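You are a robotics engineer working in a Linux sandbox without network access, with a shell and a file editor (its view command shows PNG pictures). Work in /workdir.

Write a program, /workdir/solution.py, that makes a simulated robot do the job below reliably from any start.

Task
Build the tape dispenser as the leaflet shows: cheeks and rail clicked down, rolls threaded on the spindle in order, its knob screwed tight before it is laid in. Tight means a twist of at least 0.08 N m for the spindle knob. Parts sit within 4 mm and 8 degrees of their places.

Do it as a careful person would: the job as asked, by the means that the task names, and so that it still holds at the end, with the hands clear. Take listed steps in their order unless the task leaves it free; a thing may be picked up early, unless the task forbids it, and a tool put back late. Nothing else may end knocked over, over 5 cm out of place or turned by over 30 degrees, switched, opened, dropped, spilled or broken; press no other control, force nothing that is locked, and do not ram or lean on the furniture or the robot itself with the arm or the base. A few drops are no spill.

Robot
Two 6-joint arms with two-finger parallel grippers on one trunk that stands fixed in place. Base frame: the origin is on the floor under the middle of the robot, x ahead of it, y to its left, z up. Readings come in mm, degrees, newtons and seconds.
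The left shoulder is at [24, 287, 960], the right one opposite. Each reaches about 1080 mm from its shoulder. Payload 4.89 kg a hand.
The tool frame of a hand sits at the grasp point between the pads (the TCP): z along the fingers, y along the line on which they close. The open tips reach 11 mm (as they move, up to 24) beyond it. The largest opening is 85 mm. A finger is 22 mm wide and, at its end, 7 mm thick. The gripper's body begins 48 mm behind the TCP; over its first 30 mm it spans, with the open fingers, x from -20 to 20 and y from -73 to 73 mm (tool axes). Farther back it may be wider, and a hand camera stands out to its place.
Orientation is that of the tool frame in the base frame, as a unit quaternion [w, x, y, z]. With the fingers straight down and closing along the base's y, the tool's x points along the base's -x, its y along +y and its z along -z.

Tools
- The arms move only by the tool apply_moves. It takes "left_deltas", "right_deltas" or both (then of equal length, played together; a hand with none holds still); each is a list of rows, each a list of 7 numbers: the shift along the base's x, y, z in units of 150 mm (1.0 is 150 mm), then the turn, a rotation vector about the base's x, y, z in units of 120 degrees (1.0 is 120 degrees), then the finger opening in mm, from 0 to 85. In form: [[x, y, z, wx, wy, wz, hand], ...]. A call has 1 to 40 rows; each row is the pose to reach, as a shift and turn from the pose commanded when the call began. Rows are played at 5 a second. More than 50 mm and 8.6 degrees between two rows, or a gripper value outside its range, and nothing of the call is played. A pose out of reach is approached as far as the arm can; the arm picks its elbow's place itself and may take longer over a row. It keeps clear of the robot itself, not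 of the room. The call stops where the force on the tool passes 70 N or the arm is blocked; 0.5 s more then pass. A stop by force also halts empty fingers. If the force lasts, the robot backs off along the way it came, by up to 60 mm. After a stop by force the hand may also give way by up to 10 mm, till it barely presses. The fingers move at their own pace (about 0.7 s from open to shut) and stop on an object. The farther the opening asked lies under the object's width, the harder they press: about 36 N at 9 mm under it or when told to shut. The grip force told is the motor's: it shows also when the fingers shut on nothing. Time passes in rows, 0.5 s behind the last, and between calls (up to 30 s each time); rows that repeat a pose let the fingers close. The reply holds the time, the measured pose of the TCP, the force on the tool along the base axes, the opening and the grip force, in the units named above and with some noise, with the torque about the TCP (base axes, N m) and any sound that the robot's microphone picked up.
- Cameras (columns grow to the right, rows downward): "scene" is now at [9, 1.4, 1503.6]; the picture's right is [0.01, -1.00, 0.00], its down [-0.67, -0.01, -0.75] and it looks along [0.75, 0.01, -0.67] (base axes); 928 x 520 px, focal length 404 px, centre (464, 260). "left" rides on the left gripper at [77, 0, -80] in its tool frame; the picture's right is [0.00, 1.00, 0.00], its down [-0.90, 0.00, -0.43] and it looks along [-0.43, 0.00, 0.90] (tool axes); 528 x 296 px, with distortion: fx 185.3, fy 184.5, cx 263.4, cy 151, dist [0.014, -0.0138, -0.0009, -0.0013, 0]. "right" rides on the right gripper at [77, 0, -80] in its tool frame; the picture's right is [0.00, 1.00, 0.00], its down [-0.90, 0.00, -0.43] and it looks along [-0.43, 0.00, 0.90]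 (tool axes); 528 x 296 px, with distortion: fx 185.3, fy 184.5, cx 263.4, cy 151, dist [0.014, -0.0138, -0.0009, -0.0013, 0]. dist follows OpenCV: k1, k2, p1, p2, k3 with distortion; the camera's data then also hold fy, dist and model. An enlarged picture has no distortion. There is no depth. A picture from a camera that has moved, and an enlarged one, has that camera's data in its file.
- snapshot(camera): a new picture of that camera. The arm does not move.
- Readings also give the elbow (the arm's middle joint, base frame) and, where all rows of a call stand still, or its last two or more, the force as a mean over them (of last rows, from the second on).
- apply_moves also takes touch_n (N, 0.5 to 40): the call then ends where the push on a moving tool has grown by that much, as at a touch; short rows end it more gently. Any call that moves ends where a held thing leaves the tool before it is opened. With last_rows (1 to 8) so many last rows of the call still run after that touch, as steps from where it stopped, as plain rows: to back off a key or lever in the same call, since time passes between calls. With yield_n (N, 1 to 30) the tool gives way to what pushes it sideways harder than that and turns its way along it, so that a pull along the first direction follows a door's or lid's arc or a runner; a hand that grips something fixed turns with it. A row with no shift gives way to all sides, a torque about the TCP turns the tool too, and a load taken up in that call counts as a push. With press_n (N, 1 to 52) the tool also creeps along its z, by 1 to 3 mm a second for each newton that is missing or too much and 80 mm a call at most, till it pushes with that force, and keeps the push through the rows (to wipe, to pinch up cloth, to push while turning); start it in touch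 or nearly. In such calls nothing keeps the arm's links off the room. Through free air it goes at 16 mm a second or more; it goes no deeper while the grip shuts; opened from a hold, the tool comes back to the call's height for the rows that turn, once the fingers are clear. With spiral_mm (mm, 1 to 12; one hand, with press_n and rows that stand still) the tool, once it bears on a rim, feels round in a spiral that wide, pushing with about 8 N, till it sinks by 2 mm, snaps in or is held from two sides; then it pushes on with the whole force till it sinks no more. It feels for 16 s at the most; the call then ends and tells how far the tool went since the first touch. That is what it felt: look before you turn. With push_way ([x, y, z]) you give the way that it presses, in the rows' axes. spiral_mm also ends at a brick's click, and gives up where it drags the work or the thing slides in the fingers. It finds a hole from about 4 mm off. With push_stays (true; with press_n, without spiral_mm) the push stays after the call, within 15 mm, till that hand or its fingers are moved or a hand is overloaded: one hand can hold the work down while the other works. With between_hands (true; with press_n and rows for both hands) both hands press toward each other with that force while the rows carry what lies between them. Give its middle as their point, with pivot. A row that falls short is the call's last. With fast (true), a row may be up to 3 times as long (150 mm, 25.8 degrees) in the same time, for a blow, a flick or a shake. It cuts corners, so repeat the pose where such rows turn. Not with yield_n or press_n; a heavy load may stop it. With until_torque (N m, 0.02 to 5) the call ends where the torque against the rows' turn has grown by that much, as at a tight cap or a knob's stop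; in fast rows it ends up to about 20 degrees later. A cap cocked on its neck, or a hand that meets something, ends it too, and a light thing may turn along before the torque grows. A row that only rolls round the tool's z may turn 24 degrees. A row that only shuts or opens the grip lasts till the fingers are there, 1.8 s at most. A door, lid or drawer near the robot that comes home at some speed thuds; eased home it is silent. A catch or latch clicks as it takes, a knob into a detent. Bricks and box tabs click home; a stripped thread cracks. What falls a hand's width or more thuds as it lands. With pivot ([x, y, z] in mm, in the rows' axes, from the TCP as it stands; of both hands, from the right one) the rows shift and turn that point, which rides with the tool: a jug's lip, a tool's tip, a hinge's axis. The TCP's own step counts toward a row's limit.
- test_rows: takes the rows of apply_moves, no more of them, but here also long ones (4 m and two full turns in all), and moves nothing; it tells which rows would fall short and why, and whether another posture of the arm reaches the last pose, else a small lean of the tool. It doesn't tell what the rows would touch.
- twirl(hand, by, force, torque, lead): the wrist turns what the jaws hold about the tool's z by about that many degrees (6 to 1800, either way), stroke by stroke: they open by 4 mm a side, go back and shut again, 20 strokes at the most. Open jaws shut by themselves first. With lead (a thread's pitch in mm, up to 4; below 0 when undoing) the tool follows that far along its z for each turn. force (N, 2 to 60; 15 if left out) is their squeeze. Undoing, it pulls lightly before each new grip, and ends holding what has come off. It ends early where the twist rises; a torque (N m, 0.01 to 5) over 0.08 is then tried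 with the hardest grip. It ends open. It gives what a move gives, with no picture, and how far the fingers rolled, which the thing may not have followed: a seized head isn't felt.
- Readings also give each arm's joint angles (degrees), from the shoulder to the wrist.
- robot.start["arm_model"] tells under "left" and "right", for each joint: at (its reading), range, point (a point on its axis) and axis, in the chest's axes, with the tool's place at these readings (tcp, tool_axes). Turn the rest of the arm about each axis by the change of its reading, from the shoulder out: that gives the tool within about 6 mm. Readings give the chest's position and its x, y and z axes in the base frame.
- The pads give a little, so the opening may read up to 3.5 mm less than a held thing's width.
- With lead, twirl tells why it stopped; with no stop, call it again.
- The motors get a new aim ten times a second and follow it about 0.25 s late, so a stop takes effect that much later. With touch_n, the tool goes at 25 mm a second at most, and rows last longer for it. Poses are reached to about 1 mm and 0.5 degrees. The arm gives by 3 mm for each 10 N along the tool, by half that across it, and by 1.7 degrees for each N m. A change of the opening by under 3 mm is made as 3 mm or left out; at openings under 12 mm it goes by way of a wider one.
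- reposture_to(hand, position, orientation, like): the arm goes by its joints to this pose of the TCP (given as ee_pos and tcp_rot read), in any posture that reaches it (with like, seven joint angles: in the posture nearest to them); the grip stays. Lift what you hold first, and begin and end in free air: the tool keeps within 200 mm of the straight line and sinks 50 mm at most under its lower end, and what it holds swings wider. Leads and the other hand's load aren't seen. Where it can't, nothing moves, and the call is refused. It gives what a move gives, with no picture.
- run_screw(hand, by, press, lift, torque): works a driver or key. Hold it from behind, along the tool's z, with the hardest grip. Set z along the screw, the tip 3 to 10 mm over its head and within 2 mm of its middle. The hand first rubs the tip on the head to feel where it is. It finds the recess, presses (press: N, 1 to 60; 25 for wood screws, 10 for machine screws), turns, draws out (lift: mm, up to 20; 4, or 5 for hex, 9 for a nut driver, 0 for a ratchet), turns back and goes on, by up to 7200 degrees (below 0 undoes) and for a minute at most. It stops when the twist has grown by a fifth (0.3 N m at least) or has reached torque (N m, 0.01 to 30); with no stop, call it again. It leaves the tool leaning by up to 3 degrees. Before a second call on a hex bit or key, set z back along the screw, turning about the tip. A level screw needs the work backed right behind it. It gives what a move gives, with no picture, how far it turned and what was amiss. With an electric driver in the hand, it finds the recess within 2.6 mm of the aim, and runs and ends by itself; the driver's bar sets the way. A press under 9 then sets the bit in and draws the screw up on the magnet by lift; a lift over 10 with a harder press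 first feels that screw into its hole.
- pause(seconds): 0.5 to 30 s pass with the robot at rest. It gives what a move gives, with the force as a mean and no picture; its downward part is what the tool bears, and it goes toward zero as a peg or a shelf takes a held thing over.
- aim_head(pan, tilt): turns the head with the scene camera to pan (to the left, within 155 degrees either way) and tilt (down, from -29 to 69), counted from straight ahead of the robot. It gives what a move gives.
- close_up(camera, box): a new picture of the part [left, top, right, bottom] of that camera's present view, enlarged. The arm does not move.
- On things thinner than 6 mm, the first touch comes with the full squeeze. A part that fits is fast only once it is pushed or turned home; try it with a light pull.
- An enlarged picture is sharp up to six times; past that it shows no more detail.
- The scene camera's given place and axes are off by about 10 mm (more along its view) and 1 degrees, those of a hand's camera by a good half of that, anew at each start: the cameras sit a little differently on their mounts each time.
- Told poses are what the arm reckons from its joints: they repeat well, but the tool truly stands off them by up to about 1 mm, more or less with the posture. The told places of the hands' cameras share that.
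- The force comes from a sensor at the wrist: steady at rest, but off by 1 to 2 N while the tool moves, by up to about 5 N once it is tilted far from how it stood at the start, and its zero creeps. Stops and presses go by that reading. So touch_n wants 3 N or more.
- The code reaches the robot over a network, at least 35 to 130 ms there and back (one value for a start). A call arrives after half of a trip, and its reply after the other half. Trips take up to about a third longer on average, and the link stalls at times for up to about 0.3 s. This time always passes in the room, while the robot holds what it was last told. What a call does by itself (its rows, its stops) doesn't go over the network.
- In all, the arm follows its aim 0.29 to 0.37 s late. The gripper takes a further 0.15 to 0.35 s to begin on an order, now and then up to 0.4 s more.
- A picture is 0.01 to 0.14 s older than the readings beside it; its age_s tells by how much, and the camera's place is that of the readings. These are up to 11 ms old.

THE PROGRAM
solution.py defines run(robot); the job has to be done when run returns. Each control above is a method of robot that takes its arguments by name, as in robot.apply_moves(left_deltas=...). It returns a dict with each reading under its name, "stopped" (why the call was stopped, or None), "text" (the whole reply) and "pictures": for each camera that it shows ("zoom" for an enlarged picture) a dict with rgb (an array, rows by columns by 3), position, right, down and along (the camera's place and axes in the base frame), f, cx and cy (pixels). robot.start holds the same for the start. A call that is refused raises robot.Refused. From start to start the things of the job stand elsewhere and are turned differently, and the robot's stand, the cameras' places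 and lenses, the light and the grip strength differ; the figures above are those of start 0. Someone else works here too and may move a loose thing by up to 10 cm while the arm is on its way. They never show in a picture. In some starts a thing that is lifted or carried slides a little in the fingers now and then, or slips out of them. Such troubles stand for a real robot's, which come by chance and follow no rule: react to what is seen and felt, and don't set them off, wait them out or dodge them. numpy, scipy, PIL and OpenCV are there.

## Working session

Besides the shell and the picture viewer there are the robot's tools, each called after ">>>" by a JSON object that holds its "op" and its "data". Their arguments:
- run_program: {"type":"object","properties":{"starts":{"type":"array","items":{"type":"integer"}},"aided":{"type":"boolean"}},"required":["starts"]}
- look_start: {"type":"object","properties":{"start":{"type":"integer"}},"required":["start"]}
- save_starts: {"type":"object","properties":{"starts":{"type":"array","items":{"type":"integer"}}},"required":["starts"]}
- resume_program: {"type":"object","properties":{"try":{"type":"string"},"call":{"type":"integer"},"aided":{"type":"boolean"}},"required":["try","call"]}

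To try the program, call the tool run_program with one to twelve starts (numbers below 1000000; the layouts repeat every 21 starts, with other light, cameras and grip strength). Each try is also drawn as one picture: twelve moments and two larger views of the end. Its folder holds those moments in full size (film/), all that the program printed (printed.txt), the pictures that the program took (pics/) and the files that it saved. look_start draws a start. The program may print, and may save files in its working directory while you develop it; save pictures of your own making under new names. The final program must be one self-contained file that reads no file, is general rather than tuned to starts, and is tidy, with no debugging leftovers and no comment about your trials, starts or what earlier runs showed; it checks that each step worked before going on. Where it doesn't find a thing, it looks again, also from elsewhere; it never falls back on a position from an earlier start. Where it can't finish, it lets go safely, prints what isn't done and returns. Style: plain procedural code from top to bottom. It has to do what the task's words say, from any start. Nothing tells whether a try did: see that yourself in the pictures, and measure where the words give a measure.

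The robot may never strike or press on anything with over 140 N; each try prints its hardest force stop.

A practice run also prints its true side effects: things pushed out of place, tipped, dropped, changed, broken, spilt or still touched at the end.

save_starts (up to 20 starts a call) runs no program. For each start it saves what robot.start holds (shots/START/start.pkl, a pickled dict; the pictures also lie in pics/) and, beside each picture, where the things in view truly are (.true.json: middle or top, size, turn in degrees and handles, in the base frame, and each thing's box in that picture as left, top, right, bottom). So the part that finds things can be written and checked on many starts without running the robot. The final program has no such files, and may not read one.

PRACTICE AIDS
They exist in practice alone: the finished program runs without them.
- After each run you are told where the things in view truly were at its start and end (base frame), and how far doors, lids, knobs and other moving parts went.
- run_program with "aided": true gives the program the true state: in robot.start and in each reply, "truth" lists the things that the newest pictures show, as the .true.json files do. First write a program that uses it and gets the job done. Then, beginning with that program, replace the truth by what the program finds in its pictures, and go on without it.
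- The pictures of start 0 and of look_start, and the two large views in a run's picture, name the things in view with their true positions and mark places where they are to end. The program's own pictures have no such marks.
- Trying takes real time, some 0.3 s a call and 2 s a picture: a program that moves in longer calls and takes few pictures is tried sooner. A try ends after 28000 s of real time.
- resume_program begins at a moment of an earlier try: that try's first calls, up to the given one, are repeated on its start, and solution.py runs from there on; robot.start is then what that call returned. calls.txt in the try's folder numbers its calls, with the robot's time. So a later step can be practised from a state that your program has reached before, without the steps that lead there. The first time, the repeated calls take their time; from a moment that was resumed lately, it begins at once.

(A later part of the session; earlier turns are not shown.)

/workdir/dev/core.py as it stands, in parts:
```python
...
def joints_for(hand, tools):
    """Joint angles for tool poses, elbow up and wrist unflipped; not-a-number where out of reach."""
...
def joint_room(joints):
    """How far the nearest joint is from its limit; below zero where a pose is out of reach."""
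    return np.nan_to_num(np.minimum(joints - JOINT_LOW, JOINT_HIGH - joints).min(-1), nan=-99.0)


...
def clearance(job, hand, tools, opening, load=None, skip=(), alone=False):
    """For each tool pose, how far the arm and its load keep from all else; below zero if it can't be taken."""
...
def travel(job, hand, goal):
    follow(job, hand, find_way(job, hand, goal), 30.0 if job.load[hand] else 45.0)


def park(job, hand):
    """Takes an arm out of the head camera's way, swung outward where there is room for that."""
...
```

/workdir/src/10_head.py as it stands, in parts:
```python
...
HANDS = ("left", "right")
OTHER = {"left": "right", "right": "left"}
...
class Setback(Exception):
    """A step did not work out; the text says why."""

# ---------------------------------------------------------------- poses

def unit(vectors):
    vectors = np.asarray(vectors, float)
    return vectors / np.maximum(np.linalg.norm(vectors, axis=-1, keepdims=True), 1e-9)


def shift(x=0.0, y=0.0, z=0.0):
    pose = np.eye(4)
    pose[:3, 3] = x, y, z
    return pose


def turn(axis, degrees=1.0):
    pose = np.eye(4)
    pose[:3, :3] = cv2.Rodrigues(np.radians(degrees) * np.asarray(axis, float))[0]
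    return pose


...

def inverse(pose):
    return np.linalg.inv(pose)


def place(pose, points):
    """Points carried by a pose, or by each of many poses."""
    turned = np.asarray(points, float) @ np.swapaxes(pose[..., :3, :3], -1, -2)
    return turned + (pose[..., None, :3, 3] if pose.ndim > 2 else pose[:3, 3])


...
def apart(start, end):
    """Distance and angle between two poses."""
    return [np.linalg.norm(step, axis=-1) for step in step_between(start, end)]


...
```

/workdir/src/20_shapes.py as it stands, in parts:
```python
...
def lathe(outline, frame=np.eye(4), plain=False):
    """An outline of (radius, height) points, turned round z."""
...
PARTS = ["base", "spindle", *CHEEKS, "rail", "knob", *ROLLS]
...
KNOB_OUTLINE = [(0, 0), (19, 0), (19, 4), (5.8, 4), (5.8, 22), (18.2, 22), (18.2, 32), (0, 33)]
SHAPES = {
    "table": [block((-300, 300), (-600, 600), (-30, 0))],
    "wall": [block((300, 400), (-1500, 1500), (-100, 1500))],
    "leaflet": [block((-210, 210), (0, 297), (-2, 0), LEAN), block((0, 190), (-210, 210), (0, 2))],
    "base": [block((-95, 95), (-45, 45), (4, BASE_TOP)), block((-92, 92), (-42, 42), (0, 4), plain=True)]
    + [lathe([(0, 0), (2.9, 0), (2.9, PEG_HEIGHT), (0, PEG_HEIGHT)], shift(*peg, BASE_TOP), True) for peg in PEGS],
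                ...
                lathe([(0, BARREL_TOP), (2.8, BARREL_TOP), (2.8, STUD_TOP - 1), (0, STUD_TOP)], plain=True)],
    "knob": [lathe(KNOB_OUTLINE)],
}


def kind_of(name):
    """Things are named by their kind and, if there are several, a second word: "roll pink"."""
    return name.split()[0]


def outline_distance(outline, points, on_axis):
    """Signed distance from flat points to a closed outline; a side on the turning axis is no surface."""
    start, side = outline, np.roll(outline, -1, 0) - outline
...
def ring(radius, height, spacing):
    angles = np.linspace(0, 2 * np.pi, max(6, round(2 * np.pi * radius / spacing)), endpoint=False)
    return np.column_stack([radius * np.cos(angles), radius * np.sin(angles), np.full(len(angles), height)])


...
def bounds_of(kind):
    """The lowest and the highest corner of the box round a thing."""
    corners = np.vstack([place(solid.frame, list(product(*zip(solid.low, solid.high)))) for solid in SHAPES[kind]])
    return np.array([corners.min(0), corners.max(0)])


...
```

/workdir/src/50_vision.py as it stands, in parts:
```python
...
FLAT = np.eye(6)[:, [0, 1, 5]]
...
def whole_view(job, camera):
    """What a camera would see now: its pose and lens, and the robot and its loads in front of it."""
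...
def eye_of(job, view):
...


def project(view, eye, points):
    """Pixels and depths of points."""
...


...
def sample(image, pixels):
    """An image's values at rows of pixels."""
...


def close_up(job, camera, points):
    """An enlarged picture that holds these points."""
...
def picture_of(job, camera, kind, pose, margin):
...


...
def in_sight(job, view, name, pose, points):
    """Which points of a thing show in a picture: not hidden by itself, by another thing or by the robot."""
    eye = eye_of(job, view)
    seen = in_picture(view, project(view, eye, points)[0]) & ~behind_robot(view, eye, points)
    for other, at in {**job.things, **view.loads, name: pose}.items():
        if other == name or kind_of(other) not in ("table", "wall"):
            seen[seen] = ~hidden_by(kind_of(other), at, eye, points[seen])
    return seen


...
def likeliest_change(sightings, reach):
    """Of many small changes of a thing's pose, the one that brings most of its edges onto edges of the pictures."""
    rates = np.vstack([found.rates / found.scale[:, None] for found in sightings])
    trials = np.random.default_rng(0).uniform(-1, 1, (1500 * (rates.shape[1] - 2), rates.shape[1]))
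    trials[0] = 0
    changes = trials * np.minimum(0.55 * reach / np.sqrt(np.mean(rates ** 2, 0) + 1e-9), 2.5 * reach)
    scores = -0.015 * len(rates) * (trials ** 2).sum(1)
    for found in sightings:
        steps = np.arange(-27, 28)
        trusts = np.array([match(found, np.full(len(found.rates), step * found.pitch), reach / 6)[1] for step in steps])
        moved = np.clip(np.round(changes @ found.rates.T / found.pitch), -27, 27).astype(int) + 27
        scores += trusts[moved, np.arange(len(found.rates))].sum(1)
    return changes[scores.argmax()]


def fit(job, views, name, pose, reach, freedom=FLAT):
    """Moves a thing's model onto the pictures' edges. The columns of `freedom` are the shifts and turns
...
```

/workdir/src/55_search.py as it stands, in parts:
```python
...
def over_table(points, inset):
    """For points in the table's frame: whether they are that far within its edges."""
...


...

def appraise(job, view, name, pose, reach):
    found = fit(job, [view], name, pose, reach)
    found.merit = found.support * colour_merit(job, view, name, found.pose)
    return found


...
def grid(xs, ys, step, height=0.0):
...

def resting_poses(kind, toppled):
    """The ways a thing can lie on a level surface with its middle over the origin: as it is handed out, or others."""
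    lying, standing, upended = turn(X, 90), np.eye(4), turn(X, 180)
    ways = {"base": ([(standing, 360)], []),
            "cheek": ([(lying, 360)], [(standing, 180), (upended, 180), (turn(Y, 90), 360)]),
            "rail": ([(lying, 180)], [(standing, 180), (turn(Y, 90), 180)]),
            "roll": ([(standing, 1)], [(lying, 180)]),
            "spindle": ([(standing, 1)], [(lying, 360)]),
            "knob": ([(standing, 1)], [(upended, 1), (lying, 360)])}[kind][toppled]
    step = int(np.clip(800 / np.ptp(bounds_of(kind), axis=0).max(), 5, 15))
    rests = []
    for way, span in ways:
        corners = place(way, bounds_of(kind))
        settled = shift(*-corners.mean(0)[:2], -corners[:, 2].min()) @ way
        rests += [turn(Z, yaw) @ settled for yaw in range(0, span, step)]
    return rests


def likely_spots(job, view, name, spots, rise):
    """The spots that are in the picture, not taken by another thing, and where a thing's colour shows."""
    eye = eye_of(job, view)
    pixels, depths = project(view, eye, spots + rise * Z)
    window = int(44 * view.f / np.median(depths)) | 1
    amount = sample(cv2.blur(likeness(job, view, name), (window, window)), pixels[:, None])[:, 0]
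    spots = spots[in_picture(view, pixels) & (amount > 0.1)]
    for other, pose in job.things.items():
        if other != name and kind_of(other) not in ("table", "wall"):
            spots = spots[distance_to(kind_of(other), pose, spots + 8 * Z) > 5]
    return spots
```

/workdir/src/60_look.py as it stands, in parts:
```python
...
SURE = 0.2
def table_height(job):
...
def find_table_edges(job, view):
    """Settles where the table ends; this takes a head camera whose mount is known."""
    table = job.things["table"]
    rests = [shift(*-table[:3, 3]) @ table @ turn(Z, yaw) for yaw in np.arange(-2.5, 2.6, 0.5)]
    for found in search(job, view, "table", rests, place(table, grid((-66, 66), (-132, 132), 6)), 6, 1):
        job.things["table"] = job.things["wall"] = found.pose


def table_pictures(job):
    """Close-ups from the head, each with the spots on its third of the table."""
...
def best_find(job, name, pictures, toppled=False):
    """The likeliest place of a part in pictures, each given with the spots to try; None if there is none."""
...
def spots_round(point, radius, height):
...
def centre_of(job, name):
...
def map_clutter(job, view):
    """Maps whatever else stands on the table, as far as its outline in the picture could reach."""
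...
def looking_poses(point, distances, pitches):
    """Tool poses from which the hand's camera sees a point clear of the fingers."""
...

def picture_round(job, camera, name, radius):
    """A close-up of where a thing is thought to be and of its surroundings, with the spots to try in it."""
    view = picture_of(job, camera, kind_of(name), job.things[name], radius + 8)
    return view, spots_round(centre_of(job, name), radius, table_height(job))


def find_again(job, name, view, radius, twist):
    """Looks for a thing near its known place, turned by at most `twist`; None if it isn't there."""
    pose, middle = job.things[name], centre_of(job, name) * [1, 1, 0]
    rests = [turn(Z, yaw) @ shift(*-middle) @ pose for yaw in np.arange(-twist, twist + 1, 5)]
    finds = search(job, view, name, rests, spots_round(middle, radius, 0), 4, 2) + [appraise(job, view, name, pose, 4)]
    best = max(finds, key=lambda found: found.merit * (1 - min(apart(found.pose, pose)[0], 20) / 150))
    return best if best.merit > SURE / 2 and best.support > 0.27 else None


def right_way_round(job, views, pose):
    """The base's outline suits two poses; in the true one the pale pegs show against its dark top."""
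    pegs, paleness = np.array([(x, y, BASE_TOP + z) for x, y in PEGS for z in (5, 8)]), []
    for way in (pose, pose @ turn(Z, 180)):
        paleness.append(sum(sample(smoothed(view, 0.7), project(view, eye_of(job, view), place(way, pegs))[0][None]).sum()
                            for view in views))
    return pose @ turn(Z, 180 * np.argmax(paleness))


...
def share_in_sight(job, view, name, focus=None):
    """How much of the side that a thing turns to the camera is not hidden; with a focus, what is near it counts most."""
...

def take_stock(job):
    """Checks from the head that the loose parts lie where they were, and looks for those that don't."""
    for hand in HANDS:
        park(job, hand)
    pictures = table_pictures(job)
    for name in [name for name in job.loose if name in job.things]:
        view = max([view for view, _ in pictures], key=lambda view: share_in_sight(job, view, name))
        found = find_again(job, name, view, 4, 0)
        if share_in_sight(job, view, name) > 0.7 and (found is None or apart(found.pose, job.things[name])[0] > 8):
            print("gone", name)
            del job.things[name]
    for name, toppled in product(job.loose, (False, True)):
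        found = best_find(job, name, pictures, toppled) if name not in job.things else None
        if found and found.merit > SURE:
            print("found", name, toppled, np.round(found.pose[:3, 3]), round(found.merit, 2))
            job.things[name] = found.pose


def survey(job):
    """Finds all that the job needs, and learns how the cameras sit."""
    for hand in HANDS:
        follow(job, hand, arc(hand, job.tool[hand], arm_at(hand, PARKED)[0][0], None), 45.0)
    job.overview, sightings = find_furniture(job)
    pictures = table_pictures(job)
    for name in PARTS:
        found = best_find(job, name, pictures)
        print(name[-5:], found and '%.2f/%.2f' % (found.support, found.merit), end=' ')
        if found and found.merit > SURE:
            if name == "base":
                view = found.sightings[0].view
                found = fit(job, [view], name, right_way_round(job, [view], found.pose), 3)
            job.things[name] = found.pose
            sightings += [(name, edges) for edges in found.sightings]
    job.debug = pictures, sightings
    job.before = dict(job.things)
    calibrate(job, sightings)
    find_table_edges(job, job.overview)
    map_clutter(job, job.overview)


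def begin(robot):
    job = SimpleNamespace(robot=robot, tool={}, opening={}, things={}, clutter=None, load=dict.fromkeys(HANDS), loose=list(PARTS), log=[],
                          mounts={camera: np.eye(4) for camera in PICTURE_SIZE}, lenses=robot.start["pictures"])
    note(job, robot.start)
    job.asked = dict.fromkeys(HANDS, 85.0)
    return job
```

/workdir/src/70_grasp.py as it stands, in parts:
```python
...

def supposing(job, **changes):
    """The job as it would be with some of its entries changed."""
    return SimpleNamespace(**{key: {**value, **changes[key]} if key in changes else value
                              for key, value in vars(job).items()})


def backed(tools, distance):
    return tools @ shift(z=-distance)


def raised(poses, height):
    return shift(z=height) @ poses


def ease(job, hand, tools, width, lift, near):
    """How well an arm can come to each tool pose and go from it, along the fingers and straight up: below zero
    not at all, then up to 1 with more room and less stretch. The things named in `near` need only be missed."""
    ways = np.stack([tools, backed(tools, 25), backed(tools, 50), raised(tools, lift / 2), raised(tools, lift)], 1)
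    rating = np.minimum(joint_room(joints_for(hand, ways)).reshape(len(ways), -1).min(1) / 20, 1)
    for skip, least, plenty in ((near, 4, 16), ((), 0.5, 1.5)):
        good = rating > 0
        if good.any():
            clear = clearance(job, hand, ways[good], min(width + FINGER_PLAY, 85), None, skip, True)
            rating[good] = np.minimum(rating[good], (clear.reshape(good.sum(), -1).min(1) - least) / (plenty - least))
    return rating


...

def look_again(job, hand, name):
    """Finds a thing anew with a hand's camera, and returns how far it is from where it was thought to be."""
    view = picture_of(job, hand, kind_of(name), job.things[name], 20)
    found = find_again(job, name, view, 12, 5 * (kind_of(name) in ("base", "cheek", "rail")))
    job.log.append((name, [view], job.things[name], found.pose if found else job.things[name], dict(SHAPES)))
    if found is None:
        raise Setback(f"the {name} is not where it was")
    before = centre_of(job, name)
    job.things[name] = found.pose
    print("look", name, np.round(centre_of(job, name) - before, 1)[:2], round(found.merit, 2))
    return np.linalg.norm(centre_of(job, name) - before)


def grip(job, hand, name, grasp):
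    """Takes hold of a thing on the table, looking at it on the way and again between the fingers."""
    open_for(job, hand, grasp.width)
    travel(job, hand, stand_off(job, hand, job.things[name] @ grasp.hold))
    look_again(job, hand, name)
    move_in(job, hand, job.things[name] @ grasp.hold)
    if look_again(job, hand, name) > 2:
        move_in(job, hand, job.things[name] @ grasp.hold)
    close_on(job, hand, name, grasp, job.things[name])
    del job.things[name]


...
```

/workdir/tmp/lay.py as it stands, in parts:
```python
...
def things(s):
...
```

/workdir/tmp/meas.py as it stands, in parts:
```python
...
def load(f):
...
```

View /workdir/tmp/m.png

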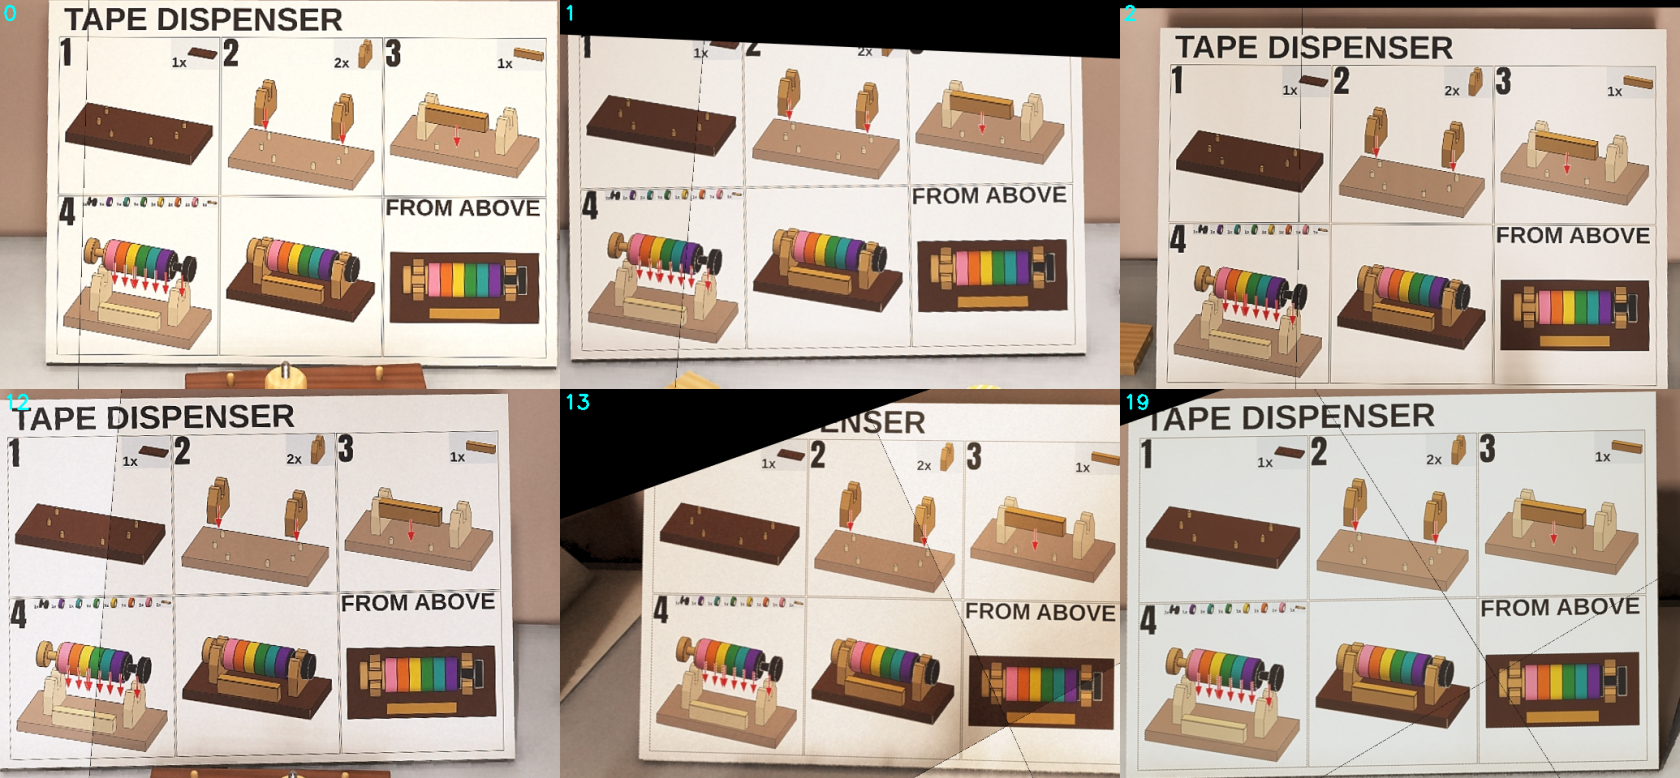

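```bash
cd /workdir && python - <<'E'
p='src/55_search.py'; s=open(p).read()
a=s.index('def resting_poses'); b=s.index('def likely_spots')
s=s[:a]+'''def settled(kind, way):
    """A thing turned a given way, resting on a level surface with its middle over the origin."""
    corners = place(way, bounds_of(kind))
    return shift(*-corners.mean(0)[:2], -corners[:, 2].min()) @ way


def resting_poses(kind, toppled):
    """The poses in which a thing can rest: as it is handed out, or all others."""
    step = int(np.clip(800 / np.ptp(bounds_of(kind), axis=0).max(), 5, 15))
    return [turn(Z, yaw) @ settled(kind, way) for way, span in (RESTS[kind][1:] if toppled else RESTS[kind][:1])
            for yaw in range(0, span, step)]


'''+s[b:]
open(p,'w').write(s)

p='src/20_shapes.py'; s=open(p).read()
s=s.replace('''    "knob": [lathe(KNOB_OUTLINE)],
}
''','''    "knob": [lathe(KNOB_OUTLINE)],
}
STANDING, LYING, ON_END, UPENDED = np.eye(4), turn(X, 90), turn(Y, 90), turn(X, 180)
# the ways in which a thing can rest, each with the turn about the upright after which it looks the same
RESTS = {"base": [(STANDING, 360)],
         "cheek": [(LYING, 360), (STANDING, 180), (UPENDED, 180), (ON_END, 360)],
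         "rail": [(LYING, 180), (STANDING, 180), (ON_END, 180)],
         "roll": [(STANDING, 1), (LYING, 180)],
         "spindle": [(STANDING, 1), (LYING, 360)],
         "knob": [(STANDING, 1), (LYING, 360), (UPENDED, 1)]}
''')
open(p,'w').write(s)

p='src/60_look.py'; s=open(p).read()
s=s.replace("grid((-66, 66), (-132, 132), 6)","grid((-66, 66), (-42, 42), 6)")
a=s.index('def picture_round'); b=s.index('def find_again')
s=s[:a]+'''def go_and_look(job, points, distances, rate):
    """Takes the empty hand that can best see some points there, and returns a picture of them or None.
    `rate` tells how good a view would be, below zero for useless."""
    poses, options = looking_poses(points.mean(0), distances, range(-60, 61, 15)), []
    for hand in [hand for hand in HANDS if not job.load[hand]]:
        joints = joints_for(hand, poses)
        effort = np.abs(joints - joints_for(hand, job.tool[hand])).sum(1) / 3000
        easy = [index for index in np.argsort(effort) if joint_room(joints[index]) > 8]
        easy = np.array(easy, int)[clearance(job, hand, poses[easy], 85) > 45]
        for index in easy[::len(easy) // 40 + 1]:
            worth = rate(whole_view(supposing(job, tool={hand: poses[index]}), hand))
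            options += [(worth - effort[index] + waver(job), hand, poses[index])] if worth > 0 else []
    if not options:
        return None
    _, hand, pose = max(options, key=lambda option: option[0])
    park(job, OTHER[hand])
    travel(job, hand, pose)
    return close_up(job, hand, points)


'''+s[b:]
a=s.index('def take_stock'); b=s.index('def survey')
s=s[:a]+'''def points_round(point, radius):
    return np.vstack([point + ring(radius, height, radius) for height in (0, 40)])


def in_its_seat(job, view, name):
    """A part that slipped out over its seat may have dropped into it. Returns its pose there, or None."""
    if name not in job.seats or job.seats[name][0] not in job.things:
        return None
    host, seat = job.seats[name]
    found = appraise(job, view, name, job.things[host] @ raised(seat, 4), 10, np.eye(6)[:, [2]])
    return found.pose if found.merit > SURE else None


def adopt(job, name, pictures):
    """Looks for a missing part in pictures, and notes where it is."""
    for toppled in (False, True):
        found = best_find(job, name, pictures, toppled) if RESTS[kind_of(name)][toppled:] else None
        if found and found.merit > SURE:
            print("found", name, toppled, np.round(found.pose[:3, 3]), round(found.merit, 2))
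            views = [edges.view for edges in found.sightings]
            job.things[name] = right_way_round(job, views, found.pose) if name == "base" else found.pose
            return
    for view, _ in pictures:
        pose = in_its_seat(job, view, name)
        if pose is not None:
            job.things[name] = pose
            return


def hunt(job, name):
    """Looks for a part that the head can't see with the hands' cameras, from where it was last outward."""
    known = np.median([centre_of(job, other) for other in PARTS if other in job.things], 0)
    last = np.append(job.last_seen.get(name, known)[:2], table_height(job))
    points = place(job.things["table"], grid((-220, 20), (-500, 500), 200))
    for point in [last, last, *points[np.argsort(np.linalg.norm(points - last, axis=1))][:8]]:
        spots = spots_round(point, 150, table_height(job))
        spots = spots[over_table(place(inverse(job.things["table"]), spots), -25)]
        unseen = spots[::40] + 12 * Z
        for view, _ in job.searched:
            unseen = unseen[~in_sight(job, view, "table", job.things["table"], unseen)]
        if len(unseen) or not job.searched:
            view = go_and_look(job, points_round(point, 150), (220, 320),
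                               lambda view: in_sight(job, view, "table", job.things["table"], unseen).mean())
            if view:
                job.searched.append((view, spots))
                adopt(job, name, job.searched[-1:])
        if name in job.things:
            return


def take_stock(job):
    """Checks from the head that the loose parts lie where they were, and looks for those that don't."""
    for hand in HANDS:
        park(job, hand)
    pictures = table_pictures(job)
    for name in [name for name in job.loose if name in job.things]:
        view = max([view for view, _ in pictures], key=lambda view: share_in_sight(job, view, name))
        found = find_again(job, name, view, 4, 0)
        shifted = found is None or apart(found.pose, job.things[name])[0] > 8
        if shifted and (name in job.last_seen or share_in_sight(job, view, name) > 0.7):
            print("gone", name)
            job.last_seen[name] = job.things.pop(name)[:3, 3]
    for name in job.loose:
        if name not in job.things:
            adopt(job, name, pictures)
    job.searched = []
    for name in job.loose:
        if name not in job.things and job.searched:
            adopt(job, name, job.searched)
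        if name not in job.things:
            hunt(job, name)
    job.last_seen = {name: point for name, point in job.last_seen.items() if name not in job.things}
    for hand in HANDS:
        park(job, hand)


'''+s[b:]
s=s.replace('''    map_clutter(job, job.overview)
''','''    map_clutter(job, job.overview)
    take_stock(job)
''')
a=s.index('def begin')
s=s[:a].rstrip()+'\n'
s=s.replace('''def right_way_round(job, views, pose):''','''def rail_holes_down(job):
    """Looks at one of the rail's two narrow sides, and turns its pose so that the holes are on its underside."""
    pose = job.things["rail"]
    sides = [pose, pose @ shift(z=24) @ UPENDED]
    lines = np.array([[(x + step, 0, -0.1) for step in np.arange(-9, 9.1, 0.5)] for x in (-30, 30)])

    def sight(view, side):
        points = place(side, lines.reshape(-1, 3))
        facing = unit(side[:3, 3] - eye_of(job, view)[:3, 3]) @ side[:3, 2]
        return min(facing, 0.7) * in_sight(job, view, "rail", pose, points[::4]).mean() - 0.25

    view = go_and_look(job, points_round(centre_of(job, "rail"), 65), (110, 170, 250),
                       lambda view: max(sight(view, side) for side in sides))
    if view is None:
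        return False
    side = max(sides, key=lambda side: sight(view, side))
    find_in(job, view, "rail")
    side = job.things["rail"] @ inverse(pose) @ side
    brightness = sample(view.rgb, project(view, eye_of(job, view), place(side, lines))[0]).sum(2)
    darkness = np.sort(brightness[:, 10:-10], 1)[:, :6].mean(1) / np.median(brightness[:, np.r_[:8, -8:0]], 1)
    print("holes", np.round(darkness, 2))
    job.log.append(("rail", [view], pose, job.things["rail"], dict(SHAPES)))
    job.things["rail"] = side if darkness.mean() < 0.72 else side @ shift(z=24) @ UPENDED
    return True


def right_way_round(job, views, pose):''')
s=s.replace('''def rail_holes_down(job):''','''def find_in(job, view, name):
    """Notes where a hand's picture shows a thing, and returns how far that is from where it was thought to be."""
    before = centre_of(job, name)
    is_round = SHAPES[kind_of(name)][0].round and abs(job.things[name][2, 2]) > 0.9
    found = find_again(job, name, view, 12, 0 if is_round else 5)
    job.log.append((name, [view], job.things[name], found.pose if found else job.things[name], dict(SHAPES)))
    if found is None:
        job.last_seen[name] = before
        raise Setback(f"the {name} is not where it was")
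    job.things[name] = found.pose
    print("look", name, np.round(centre_of(job, name) - before, 1)[:2], round(found.merit, 2))
    return np.linalg.norm(centre_of(job, name) - before)


def look_again(job, hand, name):
    return find_in(job, picture_of(job, hand, kind_of(name), job.things[name], 20), name)


def rail_holes_down(job):''')
open(p,'w').write(s)

p='src/55_search.py'; s=open(p).read()
s=s.replace('''def appraise(job, view, name, pose, reach):
    found = fit(job, [view], name, pose, reach)''','''def appraise(job, view, name, pose, reach, freedom=FLAT):
    found = fit(job, [view], name, pose, reach, freedom)''')
open(p,'w').write(s)
p='src/50_vision.py'; s=open(p).read()
s=s.replace("(1500 * (rates.shape[1] - 2), rates.shape[1])","(200 * rates.shape[1] ** 2, rates.shape[1])")
s=s.replace('''        if other == name or kind_of(other) not in ("table", "wall"):''','''        if kind_of(other) not in ("table", "wall"):''')
open(p,'w').write(s)

p='src/10_head.py'; s=open(p).read()
s=s.replace('''# ---------------------------------------------------------------- poses
''','''def supposing(job, **changes):
    """The job as it would be with some items of its tables changed; None takes a thing off the table."""
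    trial = SimpleNamespace(**{key: {**value, **changes[key]} if key in changes else value
                               for key, value in vars(job).items()})
    trial.things = {name: pose for name, pose in trial.things.items() if pose is not None}
    return trial


def waver(job, count=None):
    """Added to the worth of choices after a setback, so that the same thing isn't tried over and over."""
    return job.chance.uniform(0, 0.3 * min(job.setbacks, 2), count)


# ---------------------------------------------------------------- poses
''')
s=s.replace('''def inverse(pose):''','''def backed(tools, distance):
    return tools @ shift(z=-distance)


def raised(poses, height):
    return shift(z=height) @ poses


def inverse(pose):''')
open(p,'w').write(s)

p='src/70_grasp.py'; s=open(p).read()
a=s.index('def supposing'); b=s.index('def ease')
s=s[:a]+s[b:]
a=s.index('def look_again'); b=s.index('def grip(')
s=s[:a]+s[b:]
open(p,'w').write(s)
E
grep -n "def " src/70_grasp.py
```

```text
18:def pinch(point, approach, closing, width, tilt, depth, across=0.0):
26:def grasps_from_above(job, pose, pinches, tilts):
39:def ease(job, hand, tools, width, lift, near):
52:def rate_grasps(job, hand, pose, grasps, lift, near):
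60:def plan_carry(job, name, grasps, goals, lift, host, hands=HANDS):
81:def open_for(job, hand, width):
86:def stand_off(job, hand, tool):
93:def move_in(job, hand, tool):
99:def close_on(job, hand, name, grasp, pose):
111:def grip(job, hand, name, grasp):
123:def take(job, hand, name, grasp):
128:def held_pose(job, hand):
132:def tool_for(job, hand, pose):
137:def look_at_load(job, hand):
155:def let_go(job, hand):
164:def force_on(job, hand):
168:def lower(job, hand, goal, beyond, touch):
180:def grippers_apart(first, second):
188:def meeting_place(job, name, giver, first, second):
220:def hand_over(job, giver, grasp, meeting):
```

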